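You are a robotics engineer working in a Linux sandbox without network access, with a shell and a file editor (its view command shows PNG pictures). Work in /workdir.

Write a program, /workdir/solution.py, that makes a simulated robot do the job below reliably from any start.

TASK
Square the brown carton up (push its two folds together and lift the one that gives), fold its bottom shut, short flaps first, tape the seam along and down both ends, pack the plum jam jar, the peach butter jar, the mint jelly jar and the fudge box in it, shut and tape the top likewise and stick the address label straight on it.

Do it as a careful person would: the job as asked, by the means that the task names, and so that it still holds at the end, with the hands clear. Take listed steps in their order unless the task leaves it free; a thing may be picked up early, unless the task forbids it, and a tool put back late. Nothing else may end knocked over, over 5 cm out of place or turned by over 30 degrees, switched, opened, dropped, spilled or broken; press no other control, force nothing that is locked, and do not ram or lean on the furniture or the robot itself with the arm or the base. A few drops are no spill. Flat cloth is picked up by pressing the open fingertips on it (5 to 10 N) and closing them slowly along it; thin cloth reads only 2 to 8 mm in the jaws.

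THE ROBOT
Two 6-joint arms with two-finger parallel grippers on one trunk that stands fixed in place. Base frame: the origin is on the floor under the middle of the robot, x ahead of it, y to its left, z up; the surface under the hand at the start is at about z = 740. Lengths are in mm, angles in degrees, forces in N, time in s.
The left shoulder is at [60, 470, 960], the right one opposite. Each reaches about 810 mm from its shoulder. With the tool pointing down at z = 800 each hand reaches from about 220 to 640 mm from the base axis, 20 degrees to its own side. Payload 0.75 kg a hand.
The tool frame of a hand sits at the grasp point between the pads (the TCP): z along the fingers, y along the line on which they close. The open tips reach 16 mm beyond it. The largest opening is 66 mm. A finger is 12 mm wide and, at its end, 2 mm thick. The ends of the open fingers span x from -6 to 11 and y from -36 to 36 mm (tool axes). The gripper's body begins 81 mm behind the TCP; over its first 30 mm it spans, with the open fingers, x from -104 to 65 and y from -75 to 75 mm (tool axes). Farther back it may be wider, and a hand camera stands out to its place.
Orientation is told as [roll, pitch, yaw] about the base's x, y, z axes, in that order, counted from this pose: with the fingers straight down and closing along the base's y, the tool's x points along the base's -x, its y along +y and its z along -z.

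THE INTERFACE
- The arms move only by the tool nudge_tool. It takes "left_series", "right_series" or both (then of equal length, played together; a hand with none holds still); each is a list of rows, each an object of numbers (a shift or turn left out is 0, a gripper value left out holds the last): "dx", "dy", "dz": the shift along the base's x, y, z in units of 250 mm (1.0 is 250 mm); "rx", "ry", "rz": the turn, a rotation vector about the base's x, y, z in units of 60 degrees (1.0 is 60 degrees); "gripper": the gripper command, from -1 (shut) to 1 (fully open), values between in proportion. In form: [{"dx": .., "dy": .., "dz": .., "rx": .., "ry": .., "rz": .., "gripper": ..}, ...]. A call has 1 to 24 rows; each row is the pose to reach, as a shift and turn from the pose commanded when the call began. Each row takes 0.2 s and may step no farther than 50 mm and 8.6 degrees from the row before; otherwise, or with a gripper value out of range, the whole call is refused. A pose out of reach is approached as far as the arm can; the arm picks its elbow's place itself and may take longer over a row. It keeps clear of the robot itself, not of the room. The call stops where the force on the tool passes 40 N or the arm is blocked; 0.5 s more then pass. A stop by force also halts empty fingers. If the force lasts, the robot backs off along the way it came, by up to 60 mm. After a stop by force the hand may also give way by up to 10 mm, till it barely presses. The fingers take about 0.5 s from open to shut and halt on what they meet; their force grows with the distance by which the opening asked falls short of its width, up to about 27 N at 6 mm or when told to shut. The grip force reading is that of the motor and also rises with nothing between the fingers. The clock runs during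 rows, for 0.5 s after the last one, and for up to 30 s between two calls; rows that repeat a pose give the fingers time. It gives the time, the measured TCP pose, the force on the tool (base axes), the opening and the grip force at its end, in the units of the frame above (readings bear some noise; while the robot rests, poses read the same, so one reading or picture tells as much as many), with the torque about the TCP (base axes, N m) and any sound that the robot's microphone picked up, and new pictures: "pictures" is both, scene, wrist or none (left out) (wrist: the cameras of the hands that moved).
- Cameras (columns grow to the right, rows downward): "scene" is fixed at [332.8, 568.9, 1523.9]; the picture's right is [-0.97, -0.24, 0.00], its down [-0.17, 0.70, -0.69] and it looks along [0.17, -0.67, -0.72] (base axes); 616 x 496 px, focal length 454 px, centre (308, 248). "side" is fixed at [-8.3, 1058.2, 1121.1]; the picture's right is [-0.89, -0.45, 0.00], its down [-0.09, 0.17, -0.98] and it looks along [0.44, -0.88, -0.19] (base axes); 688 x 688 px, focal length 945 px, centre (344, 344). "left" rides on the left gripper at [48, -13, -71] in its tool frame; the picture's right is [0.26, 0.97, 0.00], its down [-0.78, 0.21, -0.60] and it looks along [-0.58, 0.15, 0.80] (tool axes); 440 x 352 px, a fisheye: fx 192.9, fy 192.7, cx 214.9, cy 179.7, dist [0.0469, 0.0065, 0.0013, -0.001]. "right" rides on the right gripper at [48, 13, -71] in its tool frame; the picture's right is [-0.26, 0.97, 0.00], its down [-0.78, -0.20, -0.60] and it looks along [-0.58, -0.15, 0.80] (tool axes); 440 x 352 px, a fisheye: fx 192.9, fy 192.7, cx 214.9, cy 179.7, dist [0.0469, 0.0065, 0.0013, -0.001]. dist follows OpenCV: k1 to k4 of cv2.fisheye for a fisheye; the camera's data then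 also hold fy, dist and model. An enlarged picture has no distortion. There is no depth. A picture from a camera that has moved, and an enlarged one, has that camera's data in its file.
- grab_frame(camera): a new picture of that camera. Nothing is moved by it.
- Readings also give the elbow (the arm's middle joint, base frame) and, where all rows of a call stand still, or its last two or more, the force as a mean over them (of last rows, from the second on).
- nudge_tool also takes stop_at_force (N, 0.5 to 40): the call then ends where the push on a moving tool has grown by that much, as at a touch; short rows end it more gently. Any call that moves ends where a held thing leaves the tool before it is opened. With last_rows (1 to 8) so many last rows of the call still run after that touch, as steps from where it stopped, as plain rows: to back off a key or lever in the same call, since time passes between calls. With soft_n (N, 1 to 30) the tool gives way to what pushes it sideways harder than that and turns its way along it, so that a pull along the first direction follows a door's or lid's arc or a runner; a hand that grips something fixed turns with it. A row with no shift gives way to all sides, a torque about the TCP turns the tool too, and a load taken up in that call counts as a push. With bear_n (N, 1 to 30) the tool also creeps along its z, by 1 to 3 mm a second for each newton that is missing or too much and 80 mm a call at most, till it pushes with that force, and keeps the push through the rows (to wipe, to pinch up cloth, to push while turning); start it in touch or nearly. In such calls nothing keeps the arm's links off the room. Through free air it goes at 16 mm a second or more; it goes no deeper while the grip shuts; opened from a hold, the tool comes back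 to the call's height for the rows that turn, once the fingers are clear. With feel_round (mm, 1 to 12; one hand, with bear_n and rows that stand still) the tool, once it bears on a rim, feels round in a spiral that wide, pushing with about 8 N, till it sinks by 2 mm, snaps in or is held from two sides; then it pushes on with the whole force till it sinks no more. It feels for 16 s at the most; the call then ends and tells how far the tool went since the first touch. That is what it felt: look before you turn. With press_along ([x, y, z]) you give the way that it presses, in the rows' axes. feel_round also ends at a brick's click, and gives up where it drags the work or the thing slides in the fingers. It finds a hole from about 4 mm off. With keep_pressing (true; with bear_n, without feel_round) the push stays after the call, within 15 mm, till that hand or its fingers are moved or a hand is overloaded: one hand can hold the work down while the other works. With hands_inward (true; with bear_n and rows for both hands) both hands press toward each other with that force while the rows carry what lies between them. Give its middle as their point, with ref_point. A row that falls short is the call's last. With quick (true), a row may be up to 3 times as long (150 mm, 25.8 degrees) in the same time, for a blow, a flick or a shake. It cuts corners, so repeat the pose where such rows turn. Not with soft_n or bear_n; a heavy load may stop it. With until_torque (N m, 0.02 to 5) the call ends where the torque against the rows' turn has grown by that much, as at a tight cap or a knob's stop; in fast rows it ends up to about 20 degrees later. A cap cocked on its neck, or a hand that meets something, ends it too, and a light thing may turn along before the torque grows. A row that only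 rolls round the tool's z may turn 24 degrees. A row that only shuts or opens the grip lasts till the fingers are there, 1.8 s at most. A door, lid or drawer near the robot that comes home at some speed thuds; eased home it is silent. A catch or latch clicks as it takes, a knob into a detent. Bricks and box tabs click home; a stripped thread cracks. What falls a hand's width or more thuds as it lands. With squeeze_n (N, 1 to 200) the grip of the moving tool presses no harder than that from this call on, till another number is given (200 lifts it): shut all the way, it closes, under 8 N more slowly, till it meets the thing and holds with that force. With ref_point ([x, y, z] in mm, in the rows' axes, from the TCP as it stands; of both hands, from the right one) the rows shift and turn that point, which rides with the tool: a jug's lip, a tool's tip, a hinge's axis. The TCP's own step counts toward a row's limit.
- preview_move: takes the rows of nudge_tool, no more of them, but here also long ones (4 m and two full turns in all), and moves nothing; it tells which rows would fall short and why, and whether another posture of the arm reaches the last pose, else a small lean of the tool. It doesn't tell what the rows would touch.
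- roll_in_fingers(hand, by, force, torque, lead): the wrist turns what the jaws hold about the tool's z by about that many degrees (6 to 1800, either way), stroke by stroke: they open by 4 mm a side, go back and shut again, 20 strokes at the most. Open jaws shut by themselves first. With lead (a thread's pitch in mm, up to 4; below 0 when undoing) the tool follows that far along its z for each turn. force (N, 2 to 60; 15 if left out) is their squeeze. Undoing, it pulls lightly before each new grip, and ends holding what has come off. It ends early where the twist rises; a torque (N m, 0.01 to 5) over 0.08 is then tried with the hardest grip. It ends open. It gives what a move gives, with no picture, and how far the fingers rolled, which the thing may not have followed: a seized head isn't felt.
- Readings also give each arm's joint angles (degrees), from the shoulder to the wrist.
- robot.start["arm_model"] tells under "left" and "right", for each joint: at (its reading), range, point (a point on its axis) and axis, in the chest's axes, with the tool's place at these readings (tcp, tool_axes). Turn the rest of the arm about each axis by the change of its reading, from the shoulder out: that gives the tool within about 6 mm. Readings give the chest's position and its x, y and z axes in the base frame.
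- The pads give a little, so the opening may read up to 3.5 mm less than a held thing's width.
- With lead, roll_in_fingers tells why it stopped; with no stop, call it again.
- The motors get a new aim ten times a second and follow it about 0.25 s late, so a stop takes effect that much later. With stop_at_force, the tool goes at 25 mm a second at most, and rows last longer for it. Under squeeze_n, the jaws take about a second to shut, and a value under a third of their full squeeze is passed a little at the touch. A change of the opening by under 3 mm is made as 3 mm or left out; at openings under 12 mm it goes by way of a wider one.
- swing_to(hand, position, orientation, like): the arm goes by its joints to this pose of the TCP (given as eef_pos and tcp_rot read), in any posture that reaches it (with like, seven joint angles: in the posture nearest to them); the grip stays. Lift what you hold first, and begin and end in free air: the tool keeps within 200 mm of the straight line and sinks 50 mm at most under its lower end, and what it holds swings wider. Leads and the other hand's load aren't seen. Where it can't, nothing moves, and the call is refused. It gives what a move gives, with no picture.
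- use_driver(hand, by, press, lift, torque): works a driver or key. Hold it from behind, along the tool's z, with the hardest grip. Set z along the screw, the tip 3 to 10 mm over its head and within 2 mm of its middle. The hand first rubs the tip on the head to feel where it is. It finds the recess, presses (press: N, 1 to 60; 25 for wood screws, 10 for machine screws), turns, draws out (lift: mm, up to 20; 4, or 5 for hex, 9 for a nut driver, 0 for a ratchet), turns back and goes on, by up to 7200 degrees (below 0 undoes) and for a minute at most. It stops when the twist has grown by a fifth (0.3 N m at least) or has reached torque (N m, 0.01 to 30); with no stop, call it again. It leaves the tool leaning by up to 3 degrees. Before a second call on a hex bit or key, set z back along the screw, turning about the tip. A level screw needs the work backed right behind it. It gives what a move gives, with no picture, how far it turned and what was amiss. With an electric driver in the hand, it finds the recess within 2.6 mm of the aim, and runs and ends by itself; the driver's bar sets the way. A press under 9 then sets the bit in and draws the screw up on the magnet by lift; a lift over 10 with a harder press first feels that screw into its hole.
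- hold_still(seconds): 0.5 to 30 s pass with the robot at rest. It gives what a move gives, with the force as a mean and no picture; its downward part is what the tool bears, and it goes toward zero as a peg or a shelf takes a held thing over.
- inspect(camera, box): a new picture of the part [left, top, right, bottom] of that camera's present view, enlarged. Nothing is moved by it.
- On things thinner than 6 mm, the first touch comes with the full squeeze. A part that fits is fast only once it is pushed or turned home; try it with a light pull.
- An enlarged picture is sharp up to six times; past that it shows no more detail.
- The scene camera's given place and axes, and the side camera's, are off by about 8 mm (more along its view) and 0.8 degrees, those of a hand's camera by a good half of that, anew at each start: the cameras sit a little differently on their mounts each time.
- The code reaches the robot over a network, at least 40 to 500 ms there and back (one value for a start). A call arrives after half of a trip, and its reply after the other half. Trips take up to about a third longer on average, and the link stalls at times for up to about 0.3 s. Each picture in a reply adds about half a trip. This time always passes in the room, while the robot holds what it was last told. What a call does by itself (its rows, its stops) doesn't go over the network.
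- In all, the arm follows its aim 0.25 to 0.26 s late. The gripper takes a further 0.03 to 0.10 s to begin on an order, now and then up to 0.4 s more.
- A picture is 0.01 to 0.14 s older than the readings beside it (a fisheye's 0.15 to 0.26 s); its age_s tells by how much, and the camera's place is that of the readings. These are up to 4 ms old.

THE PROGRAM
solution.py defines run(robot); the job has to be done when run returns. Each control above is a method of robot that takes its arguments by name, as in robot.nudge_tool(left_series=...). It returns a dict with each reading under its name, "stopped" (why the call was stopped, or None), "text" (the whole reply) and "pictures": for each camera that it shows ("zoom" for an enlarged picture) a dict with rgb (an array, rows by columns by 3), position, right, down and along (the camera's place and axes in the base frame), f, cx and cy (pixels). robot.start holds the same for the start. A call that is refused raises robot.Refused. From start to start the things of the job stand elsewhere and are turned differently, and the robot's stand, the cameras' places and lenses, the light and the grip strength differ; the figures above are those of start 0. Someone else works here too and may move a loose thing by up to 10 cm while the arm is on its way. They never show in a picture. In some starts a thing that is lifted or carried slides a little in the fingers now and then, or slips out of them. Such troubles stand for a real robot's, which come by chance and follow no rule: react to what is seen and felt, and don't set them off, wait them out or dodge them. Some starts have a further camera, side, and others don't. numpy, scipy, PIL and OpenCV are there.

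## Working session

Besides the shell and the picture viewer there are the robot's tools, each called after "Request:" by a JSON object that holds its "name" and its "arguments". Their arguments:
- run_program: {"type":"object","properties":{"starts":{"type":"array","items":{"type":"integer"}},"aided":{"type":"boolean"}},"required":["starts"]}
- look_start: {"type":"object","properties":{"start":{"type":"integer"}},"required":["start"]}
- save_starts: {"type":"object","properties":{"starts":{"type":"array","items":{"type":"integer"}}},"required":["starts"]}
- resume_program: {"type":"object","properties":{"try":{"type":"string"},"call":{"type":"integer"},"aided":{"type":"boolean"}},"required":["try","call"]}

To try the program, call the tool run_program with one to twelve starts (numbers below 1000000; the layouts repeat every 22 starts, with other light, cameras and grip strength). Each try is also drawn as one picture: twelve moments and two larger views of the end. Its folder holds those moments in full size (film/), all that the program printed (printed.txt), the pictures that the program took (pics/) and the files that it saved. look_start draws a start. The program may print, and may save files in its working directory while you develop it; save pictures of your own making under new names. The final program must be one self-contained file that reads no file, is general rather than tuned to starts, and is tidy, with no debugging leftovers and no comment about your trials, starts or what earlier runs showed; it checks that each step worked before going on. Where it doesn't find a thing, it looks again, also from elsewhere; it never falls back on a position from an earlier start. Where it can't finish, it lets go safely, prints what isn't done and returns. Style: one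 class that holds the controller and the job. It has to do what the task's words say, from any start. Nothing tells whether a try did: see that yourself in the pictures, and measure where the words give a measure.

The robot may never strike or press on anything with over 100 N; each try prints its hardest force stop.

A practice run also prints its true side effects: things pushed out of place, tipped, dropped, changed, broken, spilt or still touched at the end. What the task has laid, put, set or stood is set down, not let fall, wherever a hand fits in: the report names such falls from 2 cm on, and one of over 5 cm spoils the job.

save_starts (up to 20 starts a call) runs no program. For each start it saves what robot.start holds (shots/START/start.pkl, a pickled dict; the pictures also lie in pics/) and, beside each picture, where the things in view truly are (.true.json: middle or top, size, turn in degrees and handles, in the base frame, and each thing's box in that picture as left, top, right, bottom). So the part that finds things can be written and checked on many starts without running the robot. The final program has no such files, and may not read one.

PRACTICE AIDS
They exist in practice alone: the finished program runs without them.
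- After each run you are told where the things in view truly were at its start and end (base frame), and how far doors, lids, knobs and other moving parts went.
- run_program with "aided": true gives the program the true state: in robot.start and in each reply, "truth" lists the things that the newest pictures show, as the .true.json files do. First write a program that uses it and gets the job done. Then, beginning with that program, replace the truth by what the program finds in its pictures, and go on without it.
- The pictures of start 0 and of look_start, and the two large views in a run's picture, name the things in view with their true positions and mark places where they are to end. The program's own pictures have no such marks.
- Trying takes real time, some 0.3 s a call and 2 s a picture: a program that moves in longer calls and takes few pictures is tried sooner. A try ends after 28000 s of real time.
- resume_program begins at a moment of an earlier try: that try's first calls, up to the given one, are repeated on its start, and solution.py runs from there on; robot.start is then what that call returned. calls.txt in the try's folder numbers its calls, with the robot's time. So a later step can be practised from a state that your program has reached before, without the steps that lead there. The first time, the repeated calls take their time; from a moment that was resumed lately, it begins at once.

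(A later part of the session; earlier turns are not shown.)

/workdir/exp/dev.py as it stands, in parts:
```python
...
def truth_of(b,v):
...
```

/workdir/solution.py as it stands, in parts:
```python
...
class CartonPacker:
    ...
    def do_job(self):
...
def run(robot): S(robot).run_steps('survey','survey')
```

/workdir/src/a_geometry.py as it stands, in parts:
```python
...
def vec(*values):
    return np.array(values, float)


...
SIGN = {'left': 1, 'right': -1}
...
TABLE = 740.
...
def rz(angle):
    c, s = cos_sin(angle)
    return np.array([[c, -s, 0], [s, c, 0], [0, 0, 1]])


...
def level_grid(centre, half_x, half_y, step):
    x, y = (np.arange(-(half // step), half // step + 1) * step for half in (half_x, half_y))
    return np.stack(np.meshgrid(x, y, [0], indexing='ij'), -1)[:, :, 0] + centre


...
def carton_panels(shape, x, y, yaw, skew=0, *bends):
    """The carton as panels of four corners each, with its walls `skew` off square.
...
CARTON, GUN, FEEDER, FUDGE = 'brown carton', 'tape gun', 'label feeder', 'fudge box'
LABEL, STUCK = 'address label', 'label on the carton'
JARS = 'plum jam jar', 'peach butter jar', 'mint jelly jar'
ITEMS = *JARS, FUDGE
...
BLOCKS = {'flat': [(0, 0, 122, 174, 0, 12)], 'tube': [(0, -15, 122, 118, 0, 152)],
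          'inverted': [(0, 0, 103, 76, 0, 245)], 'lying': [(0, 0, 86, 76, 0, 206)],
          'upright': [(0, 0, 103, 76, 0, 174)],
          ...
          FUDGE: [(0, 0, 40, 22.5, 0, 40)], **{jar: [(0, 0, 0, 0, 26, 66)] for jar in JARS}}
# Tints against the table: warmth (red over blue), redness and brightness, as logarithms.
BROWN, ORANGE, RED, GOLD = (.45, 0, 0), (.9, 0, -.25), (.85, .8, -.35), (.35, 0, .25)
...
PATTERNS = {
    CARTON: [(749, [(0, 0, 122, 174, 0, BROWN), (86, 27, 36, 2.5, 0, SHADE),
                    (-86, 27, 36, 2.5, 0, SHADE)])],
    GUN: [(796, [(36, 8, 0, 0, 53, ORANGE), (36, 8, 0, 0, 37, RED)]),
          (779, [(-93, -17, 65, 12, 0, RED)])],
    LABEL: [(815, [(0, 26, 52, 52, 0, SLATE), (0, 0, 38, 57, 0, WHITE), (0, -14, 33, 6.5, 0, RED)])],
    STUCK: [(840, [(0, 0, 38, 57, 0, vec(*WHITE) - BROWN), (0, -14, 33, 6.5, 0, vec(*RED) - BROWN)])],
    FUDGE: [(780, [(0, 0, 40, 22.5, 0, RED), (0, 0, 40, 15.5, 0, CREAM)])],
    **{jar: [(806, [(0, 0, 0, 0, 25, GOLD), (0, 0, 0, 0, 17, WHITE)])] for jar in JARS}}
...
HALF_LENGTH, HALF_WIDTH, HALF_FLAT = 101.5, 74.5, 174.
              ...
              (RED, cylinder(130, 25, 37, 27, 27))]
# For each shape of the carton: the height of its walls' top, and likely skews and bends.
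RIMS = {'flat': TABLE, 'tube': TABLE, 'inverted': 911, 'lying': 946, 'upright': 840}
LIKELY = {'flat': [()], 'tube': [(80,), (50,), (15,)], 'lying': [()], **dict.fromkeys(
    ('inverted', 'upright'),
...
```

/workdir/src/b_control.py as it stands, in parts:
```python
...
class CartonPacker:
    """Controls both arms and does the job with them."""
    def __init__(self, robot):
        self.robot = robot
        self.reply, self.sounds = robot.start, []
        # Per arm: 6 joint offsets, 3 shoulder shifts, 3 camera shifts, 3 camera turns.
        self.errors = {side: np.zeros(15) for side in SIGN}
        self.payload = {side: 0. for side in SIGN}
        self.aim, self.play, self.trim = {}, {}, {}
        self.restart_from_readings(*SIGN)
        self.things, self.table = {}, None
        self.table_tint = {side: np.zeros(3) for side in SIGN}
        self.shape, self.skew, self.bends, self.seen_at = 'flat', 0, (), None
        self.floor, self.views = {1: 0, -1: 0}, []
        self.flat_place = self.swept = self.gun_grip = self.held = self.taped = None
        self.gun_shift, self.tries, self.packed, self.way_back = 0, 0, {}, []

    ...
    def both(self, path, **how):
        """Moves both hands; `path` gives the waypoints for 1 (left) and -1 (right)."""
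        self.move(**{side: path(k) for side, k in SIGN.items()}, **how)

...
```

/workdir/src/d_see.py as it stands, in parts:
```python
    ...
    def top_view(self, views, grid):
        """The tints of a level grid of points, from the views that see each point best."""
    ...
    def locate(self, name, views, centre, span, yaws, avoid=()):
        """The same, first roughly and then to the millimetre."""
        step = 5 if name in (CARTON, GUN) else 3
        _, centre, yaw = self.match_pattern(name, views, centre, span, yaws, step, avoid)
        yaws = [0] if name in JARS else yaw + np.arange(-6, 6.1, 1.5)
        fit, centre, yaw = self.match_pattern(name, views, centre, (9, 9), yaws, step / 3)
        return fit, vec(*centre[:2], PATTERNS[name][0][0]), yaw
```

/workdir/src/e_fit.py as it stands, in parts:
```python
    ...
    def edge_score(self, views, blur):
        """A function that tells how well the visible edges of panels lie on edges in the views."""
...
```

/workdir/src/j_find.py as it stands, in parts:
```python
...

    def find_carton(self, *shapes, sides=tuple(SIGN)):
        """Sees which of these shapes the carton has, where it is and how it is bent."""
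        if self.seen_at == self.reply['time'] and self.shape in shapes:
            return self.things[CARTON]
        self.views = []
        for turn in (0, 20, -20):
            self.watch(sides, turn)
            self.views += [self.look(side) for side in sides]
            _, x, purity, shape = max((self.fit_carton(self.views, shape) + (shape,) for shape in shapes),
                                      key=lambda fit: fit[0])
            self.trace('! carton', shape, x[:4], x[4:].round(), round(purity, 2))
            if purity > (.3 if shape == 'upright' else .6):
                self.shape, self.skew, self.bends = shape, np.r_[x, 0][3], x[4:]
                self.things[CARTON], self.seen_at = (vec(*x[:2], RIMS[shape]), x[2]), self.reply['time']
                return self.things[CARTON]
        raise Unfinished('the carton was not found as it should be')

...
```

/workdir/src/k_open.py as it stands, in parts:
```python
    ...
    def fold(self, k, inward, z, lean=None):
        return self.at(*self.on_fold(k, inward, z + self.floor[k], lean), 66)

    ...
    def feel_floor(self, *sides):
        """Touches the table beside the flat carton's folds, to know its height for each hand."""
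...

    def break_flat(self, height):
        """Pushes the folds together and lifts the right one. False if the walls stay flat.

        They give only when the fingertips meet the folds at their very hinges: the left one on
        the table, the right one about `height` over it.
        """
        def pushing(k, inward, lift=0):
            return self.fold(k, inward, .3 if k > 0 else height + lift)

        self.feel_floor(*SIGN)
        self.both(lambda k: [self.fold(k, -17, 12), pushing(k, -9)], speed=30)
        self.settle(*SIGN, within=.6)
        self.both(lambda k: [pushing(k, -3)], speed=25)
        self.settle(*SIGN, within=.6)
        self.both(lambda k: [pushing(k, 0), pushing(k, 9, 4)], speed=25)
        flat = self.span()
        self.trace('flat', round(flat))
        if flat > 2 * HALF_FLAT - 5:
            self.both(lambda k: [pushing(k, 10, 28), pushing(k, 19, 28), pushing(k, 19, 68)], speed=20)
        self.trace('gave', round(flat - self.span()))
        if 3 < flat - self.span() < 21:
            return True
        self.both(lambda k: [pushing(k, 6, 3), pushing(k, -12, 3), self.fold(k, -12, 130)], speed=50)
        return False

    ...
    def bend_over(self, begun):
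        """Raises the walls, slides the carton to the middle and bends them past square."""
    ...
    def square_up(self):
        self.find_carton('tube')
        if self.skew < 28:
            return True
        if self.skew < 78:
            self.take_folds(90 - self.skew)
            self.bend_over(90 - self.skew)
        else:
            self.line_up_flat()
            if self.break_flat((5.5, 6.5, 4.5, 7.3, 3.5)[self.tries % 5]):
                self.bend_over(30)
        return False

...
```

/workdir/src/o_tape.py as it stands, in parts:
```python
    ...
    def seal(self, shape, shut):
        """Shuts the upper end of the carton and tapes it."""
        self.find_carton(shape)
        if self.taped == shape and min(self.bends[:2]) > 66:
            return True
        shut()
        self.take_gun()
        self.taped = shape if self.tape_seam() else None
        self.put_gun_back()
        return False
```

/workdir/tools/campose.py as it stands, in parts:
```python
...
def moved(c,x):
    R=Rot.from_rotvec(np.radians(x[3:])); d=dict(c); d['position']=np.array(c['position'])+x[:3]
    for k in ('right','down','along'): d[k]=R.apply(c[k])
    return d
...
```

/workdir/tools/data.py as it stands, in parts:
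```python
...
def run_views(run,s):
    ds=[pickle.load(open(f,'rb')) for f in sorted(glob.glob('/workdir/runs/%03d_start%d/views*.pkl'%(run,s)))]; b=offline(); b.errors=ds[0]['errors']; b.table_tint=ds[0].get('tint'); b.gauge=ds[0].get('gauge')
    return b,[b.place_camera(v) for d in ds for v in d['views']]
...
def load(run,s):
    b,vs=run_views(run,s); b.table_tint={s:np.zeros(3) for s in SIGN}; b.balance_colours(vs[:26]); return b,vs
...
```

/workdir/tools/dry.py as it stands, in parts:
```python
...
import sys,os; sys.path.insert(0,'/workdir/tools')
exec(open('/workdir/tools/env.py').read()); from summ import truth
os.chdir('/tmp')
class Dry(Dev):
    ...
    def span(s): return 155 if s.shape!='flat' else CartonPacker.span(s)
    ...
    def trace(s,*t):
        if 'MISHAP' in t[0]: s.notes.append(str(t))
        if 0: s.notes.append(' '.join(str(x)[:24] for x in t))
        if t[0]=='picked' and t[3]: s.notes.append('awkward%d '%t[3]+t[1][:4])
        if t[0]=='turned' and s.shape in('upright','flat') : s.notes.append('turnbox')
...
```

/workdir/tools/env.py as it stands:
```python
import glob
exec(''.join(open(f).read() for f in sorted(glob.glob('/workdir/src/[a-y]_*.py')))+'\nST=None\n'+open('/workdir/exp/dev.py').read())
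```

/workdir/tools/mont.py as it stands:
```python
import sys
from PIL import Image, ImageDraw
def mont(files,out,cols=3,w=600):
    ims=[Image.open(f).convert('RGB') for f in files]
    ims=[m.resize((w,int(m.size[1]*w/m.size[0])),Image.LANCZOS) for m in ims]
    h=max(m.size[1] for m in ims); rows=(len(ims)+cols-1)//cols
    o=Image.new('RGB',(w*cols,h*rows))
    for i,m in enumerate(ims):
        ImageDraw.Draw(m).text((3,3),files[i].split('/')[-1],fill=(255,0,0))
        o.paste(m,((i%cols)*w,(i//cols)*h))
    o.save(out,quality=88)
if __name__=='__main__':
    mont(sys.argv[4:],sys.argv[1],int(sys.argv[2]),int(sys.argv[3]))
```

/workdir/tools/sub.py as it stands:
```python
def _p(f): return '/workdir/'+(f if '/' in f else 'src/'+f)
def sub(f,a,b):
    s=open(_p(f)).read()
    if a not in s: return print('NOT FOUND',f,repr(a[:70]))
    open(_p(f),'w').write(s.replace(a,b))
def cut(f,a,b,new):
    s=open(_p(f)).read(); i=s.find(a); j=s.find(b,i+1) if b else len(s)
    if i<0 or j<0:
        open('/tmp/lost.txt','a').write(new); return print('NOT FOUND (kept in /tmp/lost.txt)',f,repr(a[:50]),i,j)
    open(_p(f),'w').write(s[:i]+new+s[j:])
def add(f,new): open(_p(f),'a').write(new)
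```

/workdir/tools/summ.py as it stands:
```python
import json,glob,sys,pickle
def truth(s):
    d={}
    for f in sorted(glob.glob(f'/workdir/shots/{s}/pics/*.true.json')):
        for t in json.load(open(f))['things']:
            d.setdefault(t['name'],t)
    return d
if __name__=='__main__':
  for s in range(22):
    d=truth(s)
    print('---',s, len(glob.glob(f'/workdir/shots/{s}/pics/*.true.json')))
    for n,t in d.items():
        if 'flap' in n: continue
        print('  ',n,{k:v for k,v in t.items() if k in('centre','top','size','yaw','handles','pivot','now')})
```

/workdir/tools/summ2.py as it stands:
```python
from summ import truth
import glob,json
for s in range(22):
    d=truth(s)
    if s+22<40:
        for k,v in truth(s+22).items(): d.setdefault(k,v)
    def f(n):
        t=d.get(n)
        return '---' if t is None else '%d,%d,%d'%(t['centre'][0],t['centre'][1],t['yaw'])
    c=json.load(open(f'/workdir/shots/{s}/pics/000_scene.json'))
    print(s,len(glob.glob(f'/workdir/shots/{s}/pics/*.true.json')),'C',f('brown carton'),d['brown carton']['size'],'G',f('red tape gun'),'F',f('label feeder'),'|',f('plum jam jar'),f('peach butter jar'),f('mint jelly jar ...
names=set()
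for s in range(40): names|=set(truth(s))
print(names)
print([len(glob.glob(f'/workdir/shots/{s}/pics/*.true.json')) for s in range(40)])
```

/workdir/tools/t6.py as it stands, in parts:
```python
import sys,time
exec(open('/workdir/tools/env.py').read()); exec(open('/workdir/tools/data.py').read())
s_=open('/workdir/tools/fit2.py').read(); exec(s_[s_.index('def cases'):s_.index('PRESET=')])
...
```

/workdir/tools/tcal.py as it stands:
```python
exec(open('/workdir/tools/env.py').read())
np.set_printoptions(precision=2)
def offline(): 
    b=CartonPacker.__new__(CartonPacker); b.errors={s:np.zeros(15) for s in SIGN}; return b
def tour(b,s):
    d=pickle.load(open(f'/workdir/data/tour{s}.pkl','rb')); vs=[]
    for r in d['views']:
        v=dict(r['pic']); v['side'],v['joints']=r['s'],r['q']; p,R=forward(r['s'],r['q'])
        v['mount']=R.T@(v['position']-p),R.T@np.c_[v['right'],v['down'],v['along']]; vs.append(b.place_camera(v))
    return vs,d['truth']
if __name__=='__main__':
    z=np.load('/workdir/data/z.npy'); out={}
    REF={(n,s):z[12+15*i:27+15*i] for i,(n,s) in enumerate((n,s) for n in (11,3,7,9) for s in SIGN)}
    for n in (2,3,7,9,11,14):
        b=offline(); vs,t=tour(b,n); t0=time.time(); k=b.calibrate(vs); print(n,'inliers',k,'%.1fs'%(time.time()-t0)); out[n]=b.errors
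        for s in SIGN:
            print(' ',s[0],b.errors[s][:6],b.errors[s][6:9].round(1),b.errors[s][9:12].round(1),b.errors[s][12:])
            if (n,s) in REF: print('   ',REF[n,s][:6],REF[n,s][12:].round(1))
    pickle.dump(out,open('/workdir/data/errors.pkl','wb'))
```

```bash
cd /workdir && for f in runs/0{79,81,82,83,84}*/log.txt; do echo -n "$(echo $f | cut -d/ -f2): "; grep -h '^flat\|^gave' $f | cut -d' ' -f1,2 | tr '\n' ' '; echo; done; grep -n -B6 -A3 'blocked' runs/084_start56/calls.txt | cut -c1-200; ls runs/084_start56/pics | grep scene; python3 tools/summ2.py | sed -n '13p;19p'
```

```text
079_start0: flat 350 gave 10 
079_start11: flat 351 gave 5 
079_start12: flat 350 gave 9 
079_start14: flat 350 gave 9 
079_start3: flat 350 gave 6 
079_start5: flat 351 gave 10 
079_start7: flat 350 gave 6 
079_start9: flat 350 gave 11 
081_start10: flat 350 gave 6 
081_start11: flat 352 gave 5 
081_start13: flat 350 gave 5 
081_start14: flat 351 gave 9 
081_start15: flat 350 gave 11 
081_start18: flat 350 gave 11 
081_start3: flat 349 gave 4 
081_start6: flat 349 gave 9 
082_start18: 
083_start14: 
084_start50: flat 350 gave 9 
084_start52: flat 351 gave 10 
084_start56: flat 350 gave 8 
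084_start62: flat 351 gave 32 flat 351 gave 34 flat 351 gave 11 
000_scene.json
000_scene.png
119_scene.json
119_scene.png
736_scene.json
736_scene.png
12 4 C 443,7,-71 [200.0, 96.0, 4.0] G 489,-363,6 F --- | 650,-94,-150 694,172,-123 748,-460,-147 527,-538,-96 [377.0, 554.2, 1597.8] [740.0, 743.0]
18 4 C 369,-97,-62 [200.0, 96.0, 4.0] G 439,-413,6 F 476,196,-119 | 616,-104,-114 512,355,9 433,-595,84 649,-278,35 [383.5, 573.5, 1620.6] [740.0, 743.0]
```

```bash
cd /workdir && awk '$2>112 && $2<150' runs/084_start56/calls.txt | cut -c1-150 | head -40; python3 tools/mont.py view/a.jpg 1 800 runs/084_start56/pics/119_scene.png
```

```text
87 126.5 s swing_to
88 127.8 s nudge_tool
89 128.9 s hold_still
90 129.1 s grab_frame
91 130.4 s nudge_tool
92 131.5 s hold_still
93 131.7 s grab_frame
94 132.8 s nudge_tool
95 133.7 s nudge_tool
96 135.1 s nudge_tool
97 136.6 s nudge_tool
98 137.8 s nudge_tool
99 140.1 s nudge_tool
100 140.2 s grab_frame
101 141.5 s nudge_tool
102 142.4 s nudge_tool
103 143.8 s nudge_tool
104 144.7 s nudge_tool
105 146.0 s nudge_tool
106 147.5 s nudge_tool
107 148.9 s nudge_tool
108 149.8 s nudge_tool
```

View /workdir/view/a.jpg

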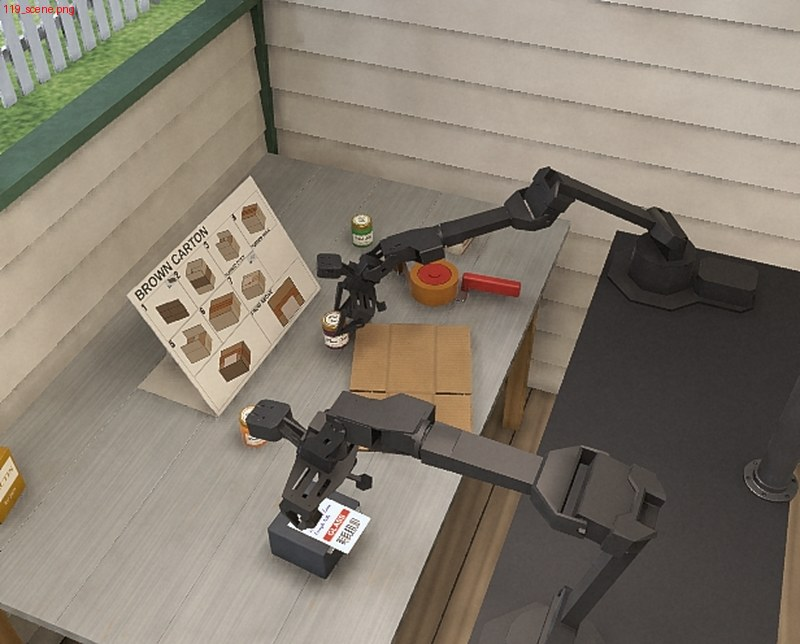

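```bash
cd /workdir && cat > tools/moved.py <<'E'
# usage: moved.py run start  -> when things moved according to the truth in the views
import sys,pickle,glob,math
r,s=map(int,sys.argv[1:3]); last={}
for f in sorted(glob.glob('/workdir/runs/%03d_start%d/views*.pkl'%(r,s))):
    for v in pickle.load(open(f,'rb'))['views']:
        for n,x in v['truth'].items():
            if n.startswith('brown') or (sys.argv[3:] and not any(a in n for a in sys.argv[3:])): continue
            c=(*x['centre'],x['yaw'])
            if n in last and (math.dist(c[:3],last[n][0][:3])>2 or abs(c[3]-last[n][0][3])>2): print(n,last[n],'->',c,v['step'],round(v['time']),x['tilt'])
            last[n]=c,v['step'],round(v['time'])
E
python3 tools/moved.py 84 62 feeder; ./lg 84 62 top 130 | grep -v '^\[' | head -30
```

```text
label feeder ((476.0, 196.0, 777.0, -119.0), 'bottom', 500) -> (475.0, 202.0, 777.0, -123.0) tip2 588 0
label feeder ((475.0, 202.0, 777.0, -123.0), 'label', 919) -> (473.0, 209.0, 777.0, -128.0) label 964 0
== top 744
! carton upright [409.7 -36.8 -21.5 0.6] [3. 1. -3. 2.] 0.72
err [2.3 0.6] -0.7 true [-0. -0. 0. -2. 0.] plum[-61 43 -60] peac[-52 -40 -60] mint[73 39 -60] fudg[6 25 -76]
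near | l e[0 -4 11] F[-3 2 9] o0 | r e[6 -2 4] F[-2 -6 2] o66
far | l e[0 -4 11] F[-2 0 10] o0 | r e[3 2 5] F[-4 -5 4] o66
both | l e[0 0 0] F[2 -4 -2] o0 | r e[4 3 5] F[-2 -3 6] o66
folded left | l e[3 -5 19] F[1 -1 12] o0 | r e[3 3 3] F[-1 -2 3] o66
folded right | l e[4 -5 19] F[0 -1 14] o0 | r e[2 3 9] F[1 3 6] o0
hold | l e[2 -7 23] F[-2 3 13] o0 | r e[2 1 -1] F[4 3 -1] o50
! carton upright [410.1 -39.5 -21.3 0.1] [93. 91. 9. 92.] 0.83
err [1. -1.1] 0.4 true [-0. 85. 90. 90. 90.] plum[-61 43 -60] peac[-52 -41 -60] mint[73 40 -60] fudg[5 25 -76]
! seen tape gun 0.59 [6.7 1.7 0. ] -3.0
! seen tape gun 0.63 [-1.7 0. 0. ] 0.0
err [2.4 -1. ] 1
! grip [49. 1.1 0.4] [0.9 -3.3 -2.3] 0.9
! blocked ['right']
! grip [44.1 -1.5 0.8] [-0.2 -4.6 -0.7] 0.88
hold | l e[4 -4 22] F[-4 3 15] o0 | r e[1 -1 22] F[5 1 0] o22
! grip [42.7 -0.3 -0.8] [0.2 -3.6 -0.8] 0.8
! taped 5 5 8
! grip [38.4 -1. -2.1] [-0.7 -4.7 8.6] 0.87
! carton upright [409.5 -38.2 -21.8 -0.8] [94. 68. 92. 92.] 0.83
err [-1. -0.5] -0.1 true [-0. 90. 90. 90. 90.] plum[-62 43 -60] peac[-53 -41 -60] mint[72 40 -60] fudg[4 24 -77]
== label 910
! stuck 0.17 [-48.3 39.9 1. ] 1.5000000000000036
! searched address label 0.76 [-1. 7. 0.] -4.5
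! seen address label 0.5 [0. -1. 0.] 0.0
err [-0.5 0. ] -0
label -70 15 | l e[0 -1 4] F[0 2 2] o0 | r e[-1 0 6] F[2 2 0] o66
pressed | l e[1 0 1] F[1 0 -4] o0 | r e[2 4 10] F[-1 -2 8] o50
```

```bash
cd /workdir && cat > /tmp/a.py <<'E'
exec(open('tools/env.py').read()); exec(open('tools/data.py').read())
for s in (52,56,62):
    b,al=run_views(84,s); vs=[v for v in al if v['by']=='find_carton' and v['shape'] in('upright','inverted')]
    for u,v in zip(vs,vs[1:]):
        if u['side']=='left' and v['side']=='right' and v['time']-u['time']<3 and v['step'] in('bottom','top'):
            sh,x=truth_of(b,v); (c,a),bends=v['fit']
            if min(bends[:2])<40: continue
            x=np.r_[c[:2],a,0,91,91,92,92]
            R=b.edge_score([u,v],1.8)
            print(s,v['step'],bends.round())
            for i in (4,5): print('   ',np.array([R(carton_panels(sh,*np.r_[x[:i],k,x[i+1:]])) for k in range(39,97,3)]).round().astype(int)-int(R(carton_panels(sh,*x))))
print(list(range(39,97,3)))
E
python3 /tmp/a.py
```

```text
52 bottom [94. 69. 85. 85.]
    [-28 -16 -16   2  13  -5 -33 -45 -47 -46 -20  21  36  41  31   7 -15  -3  11  26]
    [ 47  36 -10 -21 -22 -19 -13  -4  24  49  64  61  39   7  -8  -6   0   1  12  18]
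52 top [74. 67. 90. 86.]
    [-57 -52  -9   5 -26 -57 -70 -70 -69 -58 -24   0  15  19   8  -9 -18  -7  14  22]
    [40 16 -2 -6 -4 -4  3 17 41 61 62 43 30  1 -9 -4  1  0 12 12]
56 bottom [78. 70. 86. 90.]
    [  3   0   5  17  27  19 -14 -32 -38 -40 -25   8  25  40  40  24  -5  -2  12  24]
    [ 12  11 -26 -45 -48 -35 -29 -21   0  34  59  67  56  38  13   4   1   0  11  17]
56 top [77. 69. 86. 86.]
    [-49 -45  -8  10  -7 -26 -48 -56 -57 -48 -22  -4  19  29  29  13 -11  -6  11  25]
    [58 26  0 -3 -2 -2  2 19 47 68 78 61 58 24  8  8  6  0 15 13]
62 bottom [96. 69. 92. 91.]
    [-52 -48 -24   0  10 -14 -49 -60 -59 -58 -41   3  24  36  28   6 -18  -4  15  26]
    [  2   3 -24 -35 -34 -29 -26 -10  19  51  64  60  41  22  -7  -6   0   0  10  12]
62 top [94. 68. 92. 92.]
    [-52 -27  -9  -2 -36 -68 -78 -76 -72 -61 -20   0  18  24   8  -7 -18  -6  12  19]
    [ 39  18  -2 -16 -15 -13  -1  12  37  51  59  51  42   8  -8  -7   0   1  12   8]
[39, 42, 45, 48, 51, 54, 57, 60, 63, 66, 69, 72, 75, 78, 81, 84, 87, 90, 93, 96]
```

```bash
cd /workdir && cat > /tmp/a.py <<'E'
exec(open('tools/env.py').read()); exec(open('tools/data.py').read())
for s in (52,56,62):
    b,al=run_views(84,s); vs=[v for v in al if v['by']=='find_carton' and v['shape'] in('upright','inverted')]
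    for u,v in zip(vs,vs[1:]):
        if u['side']=='left' and v['side']=='right' and v['time']-u['time']<3 and v['step'] in('bottom','top'):
            (c,a),bends=v['fit']; o=[]
            for sh in ([(0,0,100,24,0,(.5,0,-.1))],[(0,0,88,24,0,(.5,0,-.1))],[(0,0,101,75,0,BROWN),(0,0,101,24,0,(.95,0,-.1))]):
                PATTERNS['t']=[(RIMS[v['shape']],sh)]
                fit,seen,turn=b.locate('t',[u,v],c,(6,24),a+vec(-6,0,6)); o+=[round(float(fit),2),(rz(-a)@(seen-c))[:2].round(),round(turn-a)]
            print(s,v['step'],bends.round(),*o, b.top_view([u,v],level_grid(c,10,10,10)).mean((0,1))*10,b.top_view([u,v],level_grid(c+rz(a)@Y*50,10,10,10)).mean((0,1))*10)
E
python3 /tmp/a.py
```

```text
52 bottom [94. 69. 85. 85.] 0.85 [ 2. -0.] 0 0.82 [12. -0.] 0 0.62 [3. 1.] 2 [12.2  -2.1  -0.69] [ 4.57 -0.09  1.27]
52 top [ 2. -0.  2.  3.] 0.07 [ 14. -27.] -2 0.07 [ -6. -24.] 0 0.18 [ -1. -36.] 10 [4.08 0.84 4.55] [ 4.81 -0.48 -1.21]
52 top [74. 67. 90. 86.] 0.88 [0. 0.] 0 0.83 [10. -0.] 0 0.69 [1. 1.] 2 [12.02 -1.9  -1.25] [ 4.62 -0.13  0.89]
56 bottom [78. 70. 86. 90.] 0.83 [-0.  1.] 0 0.81 [9. 0.] 0 0.66 [1. 2.] 0 [11.73 -1.88 -0.98] [ 4.48 -0.09  1.05]
56 top [-0.  1.  2.  3.] 0.09 [ 18. -27.] -3 0.07 [ 20. -26.] -4 0.19 [-22.  27.] 12 [4.28 0.8  1.59] [ 4.96 -0.46 -2.79]
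56 top [77. 69. 86. 86.] 0.85 [-1.  1.] 0 0.82 [ 8. -0.] 0 0.7 [-0.  1.] 0 [11.69 -1.73 -1.53] [ 4.56 -0.15  0.59]
62 bottom [96. 69. 92. 91.] 0.84 [ 4. -1.] 0 0.83 [13. -1.] 0 0.63 [2. 1.] 0 [11.9  -2.16 -0.67] [ 4.63 -0.12  1.49]
62 top [ 3.  1. -3.  2.] 0.05 [ 23. -25.] -6 0.02 [ -8. -20.] -3 0.15 [ -2. -35.] 9 [3.35 0.68 6.26] [ 5.11 -0.02 -0.88]
62 top [94. 68. 92. 92.] 0.86 [ 1. -1.] 0 0.83 [12. -1.] 0 0.65 [1. 0.] 2 [11.92 -2.05 -0.57] [ 4.66 -0.13  1.44]
```

```bash
cd /workdir && cat > /tmp/ed.py <<'E'
exec(open('tools/sub.py').read())
sub('a_geometry.py',"""# For each shape of the carton: the height of its walls' top, and likely skews and bends.
RIMS = {'flat': TABLE, 'tube': TABLE, 'inverted': 911, 'lying': 946, 'upright': 840}
""","""# For each shape of the carton: likely skews and bends.
""")
sub('a_geometry.py',"""# Tints against the table""","""# For each shape of the carton: the height of its walls' top.
RIMS = {'flat': TABLE, 'tube': TABLE, 'inverted': 911, 'lying': 946, 'upright': 840}
# Tints against the table""")
sub('a_geometry.py',"""    FUDGE: [(780,""","""    **{tape: [(RIMS[shape], [(0, 0, 100, 24, 0, vec(*ORANGE) - BROWN)])] for shape, tape in TAPES.items()},
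    FUDGE: [(780,""")
sub('a_geometry.py',"""JARS = 'plum""","""TAPES = {'inverted': 'tape on the bottom', 'upright': 'tape on the top'}
JARS = 'plum""")
cut('o_tape.py',"        self.find_carton(shape)\n        if self.taped == shape","        shut()","""        centre, yaw = self.find_carton(shape)
        fit, seen, _ = self.locate(TAPES[shape], self.views, centre, (6, 12), [yaw])
        self.trace('! tape', round(fit, 2), rz(-yaw) @ (seen - centre))
        if self.taped == shape and fit > .55:
            return True
""")
cut('k_open.py',"            if self.break_flat((5.5","                self.bend_over(30)","            if self.break_flat():\n")
cut('k_open.py',"    def break_flat(self, height):","        self.feel_floor(*SIGN)",'''    def break_flat(self):
        """Pushes the folds together and lifts the right one. False if the walls stay flat.

        They give only when the fingertips meet the folds at their very hinges: the left one on
        the table, the right one a few millimetres over it. Too high, they ride over the fold.
        """
        def pushing(k, inward, lift=0):
            return self.fold(k, inward, .3 if k > 0 else self.fold_height + lift)

''')
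cut('k_open.py',"        self.trace('gave'","        self.both(lambda k: [pushing(k, 6, 3)","""        gave = 2 * HALF_FLAT + 2.5 - self.span()
        self.trace('gave', round(flat - self.span()), round(gave, 1), self.fold_height)
        if 3 < flat - self.span() < 21:
            return True
        self.fold_height += -1 if gave >= 21 else .8
""")
sub('a_geometry.py',"self.floor, self.views = {1: 0, -1: 0}, []","self.floor, self.fold_height, self.views = {1: 0, -1: 0}, 5.3, []")
E
python3 /tmp/ed.py; grep -n "def break_flat" -A32 src/k_open.py
```

```text
NOT FOUND a_geometry.py 'self.floor, self.views = {1: 0, -1: 0}, []'
106:    def break_flat(self):
107-        """Pushes the folds together and lifts the right one. False if the walls stay flat.
108-
109-        They give only when the fingertips meet the folds at their very hinges: the left one on
110-        the table, the right one a few millimetres over it. Too high, they ride over the fold.
111-        """
112-        def pushing(k, inward, lift=0):
113-            return self.fold(k, inward, .3 if k > 0 else self.fold_height + lift)
114-
115-        self.feel_floor(*SIGN)
116-        self.both(lambda k: [self.fold(k, -17, 12), pushing(k, -9)], speed=30)
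117-        self.settle(*SIGN, within=.6)
118-        self.both(lambda k: [pushing(k, -3)], speed=25)
119-        self.settle(*SIGN, within=.6)
120-        self.both(lambda k: [pushing(k, 0), pushing(k, 9, 4)], speed=25)
121-        flat = self.span()
122-        self.trace('flat', round(flat))
123-        if flat > 2 * HALF_FLAT - 5:
124-            self.both(lambda k: [pushing(k, 10, 28), pushing(k, 19, 28), pushing(k, 19, 68)], speed=20)
125-        gave = 2 * HALF_FLAT + 2.5 - self.span()
126-        self.trace('gave', round(flat - self.span()), round(gave, 1), self.fold_height)
127-        if 3 < flat - self.span() < 21:
128-            return True
129-        self.fold_height += -1 if gave >= 21 else .8
130-        self.both(lambda k: [pushing(k, 6, 3), pushing(k, -12, 3), self.fold(k, -12, 130)], speed=50)
131-        return False
132-
133-    def take_folds(self, angle):
134-        """Brings the hands to the folds of a carton that stands partly open."""
135-        centre, yaw = self.things[CARTON]
136-        self.things[CARTON] = centre - rz(yaw) @ Y * 72, yaw
137-        self.feel_floor('left')
138-        point, rot, opening = self.raised(-1, angle, off=25)
```

```bash
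cd /workdir && cat > /tmp/ed.py <<'E'
exec(open('tools/sub.py').read())
sub('b_control.py',"self.floor, self.views = {1: 0, -1: 0}, []","self.floor, self.fold_height, self.views = {1: 0, -1: 0}, 5.3, []")
sub('k_open.py',"        gave = 2 * HALF_FLAT + 2.5 - self.span()\n","")
sub('k_open.py',"round(gave, 1), ","")
sub('k_open.py',"-1 if gave >= 21 else .8","-1 if self.span() < 2 * HALF_FLAT - 5 else .8")
E
python3 /tmp/ed.py; cat > final <<'E'
#!/usr/bin/env python3
# builds the final solution.py from src (development lines stripped)
import glob,re,ast,sys
s=''.join(open(f).read() for f in sorted(glob.glob('/workdir/src/[a-y]_*.py')))
tree=ast.parse(s); drop=set()
for n in ast.walk(tree):
    if isinstance(n,ast.Expr) and isinstance(n.value,ast.Call) and isinstance(n.value.func,ast.Attribute) and n.value.func.attr in('trace','tape_report'):
        drop|=set(range(n.lineno,n.end_lineno+1))
s=''.join(l for i,l in enumerate(s.splitlines(True),1) if i not in drop)
s=s.rstrip('\n')+'\n\n\ndef run(robot):\n    CartonPacker(robot).do_job()\n'
ast.parse(s); open(sys.argv[1] if sys.argv[1:] else '/workdir/solution.py','w').write(s)
print(len(s.splitlines()),'lines; longest',max(map(len,s.splitlines())))
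E
chmod +x final; ./final /tmp/f.py; python3 -m pyflakes /tmp/f.py 2>&1 | head
timeout 500 python3 tools/dry.py 6 2>&1 | tail -5; ./mk Dev
```

```text
1905 lines; longest 109
python3.13: No module named pyflakes
6 gap 518 awkward-28 plum; turnbox {}
```

Request:
{"name": "run_program", "arguments": {"starts": [132,133,134,136,50,139,141,148,149,151,152,153], "aided": true}}

```text
start 132: the program ran to its end; ended at 810 s after 559 calls; force stops 0; side effects: none; picture: runs/086_start132/film.png
truly, at the start (base frame, mm): brown carton middle [447.0, 60.0, 742.0], turned -79.0 degrees; plum jam jar middle [674.0, 227.0, 773.0], turned -86.0 degrees; brown carton inside top [406.0, 53.0, 816.0], turned -79.0 degrees; peach butter jar middle [618.0, 63.0, 773.0], turned -141.0 degrees; mint jelly jar middle [595.0, -428.0, 773.0], turned 21.0 degrees; fudge box middle [455.0, -438.0, 760.0], turned -142.0 degrees; address label middle [457.0, 285.0, 815.0], turned -54.0 degrees; brown carton back bottom flap middle [391.0, -98.0, 751.0], turned to 0.0 degrees (shut 90.0, open 0.0); brown carton left bottom flap middle [362.0, 72.0, 748.0], turned to 0.0 degrees (shut 90.0, open 0.0); brown carton front bottom flap middle [363.0, 44.0, 742.0], turned to 0.0 degrees (shut 90.0, open 0.0); red tape gun middle [439.0, -263.0, 769.0], turned 6.0 degrees; brown carton left wall middle [442.0, 88.0, 748.0], turned to 2.0 degrees (shut 90.0, open 0.0); brown carton back wall middle [474.0, -82.0, 751.0], turned to 178.0 degrees (shut 90.0, open 0.0); label feeder middle [479.0, 301.0, 777.0], turned -54.0 degrees; brown carton left top flap middle [522.0, 103.0, 748.0], turned to 0.0 degrees (shut 90.0, open 0.0); brown carton front top flap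 middle [531.0, 76.0, 742.0], turned to 0.0 degrees (shut 90.0, open 0.0)
truly, at the end (base frame, mm): brown carton middle [343.0, -54.0, 861.0], turned -23.0 degrees; plum jam jar middle [674.0, 227.0, 773.0], turned -86.0 degrees; brown carton inside top [372.0, 14.0, 904.0], turned -23.0 degrees; peach butter jar middle [618.0, 63.0, 773.0], turned -141.0 degrees; mint jelly jar middle [599.0, -431.0, 773.0], turned 18.0 degrees; fudge box middle [455.0, -438.0, 760.0], turned -142.0 degrees; address label middle [457.0, 285.0, 815.0], turned -54.0 degrees; brown carton left bottom flap middle [312.0, 39.0, 898.0], turned to 102.1 degrees (shut 90.0, open 0.0); brown carton back bottom flap middle [389.0, 48.0, 909.0], turned to 90.6 degrees (shut 90.0, open 0.0); brown carton left wall middle [279.0, 53.0, 861.0], turned to 89.1 degrees (shut 90.0, open 0.0); brown carton back wall middle [403.0, 82.0, 861.0], turned to 90.9 degrees (shut 90.0, open 0.0); brown carton front bottom flap middle [358.0, -20.0, 909.0], turned to 91.0 degrees (shut 90.0, open 0.0); brown carton right bottom flap middle [434.0, -11.0, 898.0], turned to 102.6 degrees (shut 90.0, open 0.0); brown carton left top flap middle [279.0, 53.0, 780.0], turned to 0.0 degrees (shut 90.0, open 0.0); brown carton back top flap middle [403.0, 82.0, 776.0], turned to 0.8 degrees (shut 90.0, open 0.0); brown carton front top flap middle [344.0, -53.0, 776.0], turned to 1.8 degrees (shut 90.0, open 0.0)
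truly, parts that move: brown carton back bottom flap turns from 90 (shut) to 0 (open) degrees: 0 at the start, -0.2 to 90.8 on the way, 90.6 at the end; brown carton left bottom flap turns from 90 (shut) to 0 (open) degrees: 0 at the start, -0.5 to 167 on the way, 102.1 at the end; brown carton front bottom flap turns from 90 (shut) to 0 (open) degrees: 0 at the start, 0 to 91.1 on the way, 91 at the end; brown carton left wall turns from 90 (shut) to 0 (open) degrees: 2 at the start, 2 to 135 on the way, 89.1 at the end; brown carton back wall turns from 90 (shut) to 0 (open) degrees: 178 at the start, 45 to 178 on the way, 90.9 at the end; brown carton left top flap turns from 90 (shut) to 0 (open) degrees: 0 at the start, 0 to 0 on the way, 0 at the end; brown carton front top flap turns from 90 (shut) to 0 (open) degrees: 0 at the start, 0 to 2.3 on the way, 1.8 at the end; brown carton back top flap turns from 90 (shut) to 0 (open) degrees: 0 at the start, 0 to 4.2 on the way, 0.8 at the end
FAILED in bottom Unfinished('the long flap was not gripped')

start 133: the program ran to its end; ended at 940 s after 592 calls; force stops 0; side effects: none; picture: runs/086_start133/film.png
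truly, at the start (base frame, mm): brown carton middle [465.0, 32.0, 742.0], turned -90.0 degrees; plum jam jar middle [465.0, 185.0, 773.0], turned -122.0 degrees; brown carton inside top [423.0, 32.0, 816.0], turned -90.0 degrees; peach butter jar middle [686.0, 249.0, 773.0], turned 137.0 degrees; mint jelly jar middle [575.0, -487.0, 773.0], turned 116.0 degrees; fudge box middle [468.0, -491.0, 760.0], turned -56.0 degrees; address label middle [415.0, 330.0, 815.0], turned -90.0 degrees; brown carton back bottom flap middle [380.0, -112.0, 751.0], turned to 0.0 degrees (shut 90.0, open 0.0); brown carton back wall middle [465.0, -112.0, 751.0], turned to 178.0 degrees (shut 90.0, open 0.0); red tape gun middle [489.0, -313.0, 769.0], turned 6.0 degrees; brown carton right top flap middle [546.0, -140.0, 744.0], turned to -0.0 degrees (shut 90.0, open 0.0); brown carton back top flap middle [550.0, -112.0, 751.0], turned to 0.0 degrees (shut 90.0, open 0.0); brown carton front bottom flap middle [380.0, 32.0, 742.0], turned to 0.0 degrees (shut 90.0, open 0.0); brown carton left bottom flap middle [384.0, 60.0, 748.0], turned to 0.0 degrees (shut 90.0, open 0.0); brown carton left wall middle [465.0, 60.0, 748.0], turned to 2.0 degrees (shut 90.0, open 0.0); brown carton front top flap middle [550.0, 32.0, 742.0], turned to 0.0 degrees (shut 90.0, open 0.0)
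truly, at the end (base frame, mm): brown carton middle [380.0, -69.0, 790.0], turned 157.0 degrees; plum jam jar middle [336.0, -13.0, 780.0], turned 155.0 degrees; brown carton inside top [409.0, 0.0, 748.0], turned 157.0 degrees; peach butter jar middle [452.0, -58.0, 780.0], turned 82.0 degrees; mint jelly jar middle [366.0, 62.0, 780.0], turned -102.0 degrees; fudge box middle [423.0, 23.0, 765.0], turned 67.0 degrees; address label middle [420.0, 32.0, 840.0], turned -114.0 degrees; brown carton front top flap middle [394.0, -35.0, 838.0], turned to 90.2 degrees (shut 90.0, open 0.0); brown carton right top flap middle [348.0, 27.0, 834.0], turned to 89.8 degrees (shut 90.0, open 0.0); brown carton back top flap middle [421.0, 35.0, 838.0], turned to 89.8 degrees (shut 90.0, open 0.0); brown carton left top flap middle [467.0, -26.0, 834.0], turned to 89.8 degrees (shut 90.0, open 0.0); brown carton right wall middle [314.0, 41.0, 790.0], turned to 88.6 degrees (shut 90.0, open 0.0); brown carton back wall middle [435.0, 69.0, 790.0], turned to 91.4 degrees (shut 90.0, open 0.0); brown carton left wall middle [501.0, -40.0, 790.0], turned to 88.6 degrees (shut 90.0, open 0.0); brown carton front bottom flap middle [394.0, -35.0, 742.0], turned to 90.0 degrees (shut 90.0, open 0.0); label feeder middle [441.0, 330.0, 777.0], turned -90.0 degrees
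truly, parts that move: brown carton back bottom flap turns from 90 (shut) to 0 (open) degrees: 0 at the start, -1.1 to 90.2 on the way, 90 at the end; brown carton back wall turns from 90 (shut) to 0 (open) degrees: 178 at the start, 45 to 178 on the way, 91.4 at the end; brown carton right top flap turns from 90 (shut) to 0 (open) degrees: -0 at the start, -0 to 92.9 on the way, 89.8 at the end; brown carton back top flap turns from 90 (shut) to 0 (open) degrees: 0 at the start, -2.4 to 90.3 on the way, 89.8 at the end; brown carton front bottom flap turns from 90 (shut) to 0 (open) degrees: 0 at the start, 0 to 90.7 on the way, 90 at the end; brown carton left bottom flap turns from 90 (shut) to 0 (open) degrees: 0 at the start, -0.1 to 160.6 on the way, 89.7 at the end; brown carton left wall turns from 90 (shut) to 0 (open) degrees: 2 at the start, 2 to 135 on the way, 88.6 at the end; brown carton front top flap turns from 90 (shut) to 0 (open) degrees: 0 at the start, -0.8 to 90.4 on the way, 90.2 at the end
through label 939

start 134: the program ran to its end; ended at 824 s after 442 calls; force stops 0; side effects: parcel front bottom is still touched; parcel back bottom is still touched; picture: runs/086_start134/film.png
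truly, at the start (base frame, mm): brown carton middle [465.0, 82.0, 742.0], turned -90.0 degrees; plum jam jar middle [665.0, 209.0, 773.0], turned -21.0 degrees; brown carton inside top [423.0, 82.0, 816.0], turned -90.0 degrees; peach butter jar middle [664.0, 446.0, 773.0], turned -117.0 degrees; mint jelly jar middle [583.0, -393.0, 773.0], turned -55.0 degrees; fudge box middle [712.0, -365.0, 760.0], turned 94.0 degrees; address label middle [415.0, 380.0, 815.0], turned -90.0 degrees; brown carton left bottom flap middle [384.0, 110.0, 748.0], turned to 0.0 degrees (shut 90.0, open 0.0); brown carton left wall middle [465.0, 110.0, 748.0], turned to 2.0 degrees (shut 90.0, open 0.0); brown carton front bottom flap middle [380.0, 82.0, 742.0], turned to 0.0 degrees (shut 90.0, open 0.0); label feeder middle [441.0, 380.0, 777.0], turned -90.0 degrees; brown carton left top flap middle [546.0, 110.0, 748.0], turned to 0.0 degrees (shut 90.0, open 0.0); brown carton front top flap middle [550.0, 82.0, 742.0], turned to 0.0 degrees (shut 90.0, open 0.0); brown carton back bottom flap middle [380.0, -62.0, 751.0], turned to 0.0 degrees (shut 90.0, open 0.0); brown carton back wall middle [465.0, -62.0, 751.0], turned to 178.0 degrees (shut 90.0, open 0.0); brown carton right bottom flap middle [384.0, -90.0, 744.0], turned to -0.0 degrees (shut 90.0, open 0.0)
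truly, at the end (base frame, mm): brown carton middle [365.0, -55.0, 861.0], turned -24.0 degrees; plum jam jar middle [665.0, 209.0, 773.0], turned -21.0 degrees; brown carton inside top [395.0, 13.0, 904.0], turned -24.0 degrees; peach butter jar middle [664.0, 446.0, 773.0], turned -117.0 degrees; mint jelly jar middle [583.0, -393.0, 773.0], turned -55.0 degrees; fudge box middle [712.0, -365.0, 760.0], turned 94.0 degrees; address label middle [415.0, 380.0, 815.0], turned -90.0 degrees; brown carton front bottom flap middle [380.0, -21.0, 909.0], turned to 90.6 degrees (shut 90.0, open 0.0); brown carton back bottom flap middle [416.0, 45.0, 912.0], turned to 85.5 degrees (shut 90.0, open 0.0); brown carton left bottom flap middle [338.0, 37.0, 899.0], turned to 101.2 degrees (shut 90.0, open 0.0); brown carton right bottom flap middle [458.0, -13.0, 902.0], turned to 96.1 degrees (shut 90.0, open 0.0); brown carton left wall middle [305.0, 53.0, 861.0], turned to 87.3 degrees (shut 90.0, open 0.0); brown carton back wall middle [431.0, 78.0, 861.0], turned to 92.7 degrees (shut 90.0, open 0.0); brown carton right wall middle [491.0, -29.0, 861.0], turned to 87.3 degrees (shut 90.0, open 0.0); brown carton front top flap middle [365.0, -54.0, 776.0], turned to 1.1 degrees (shut 90.0, open 0.0); brown carton left top flap middle [305.0, 53.0, 780.0], turned to 0.0 degrees (shut 90.0, open 0.0)
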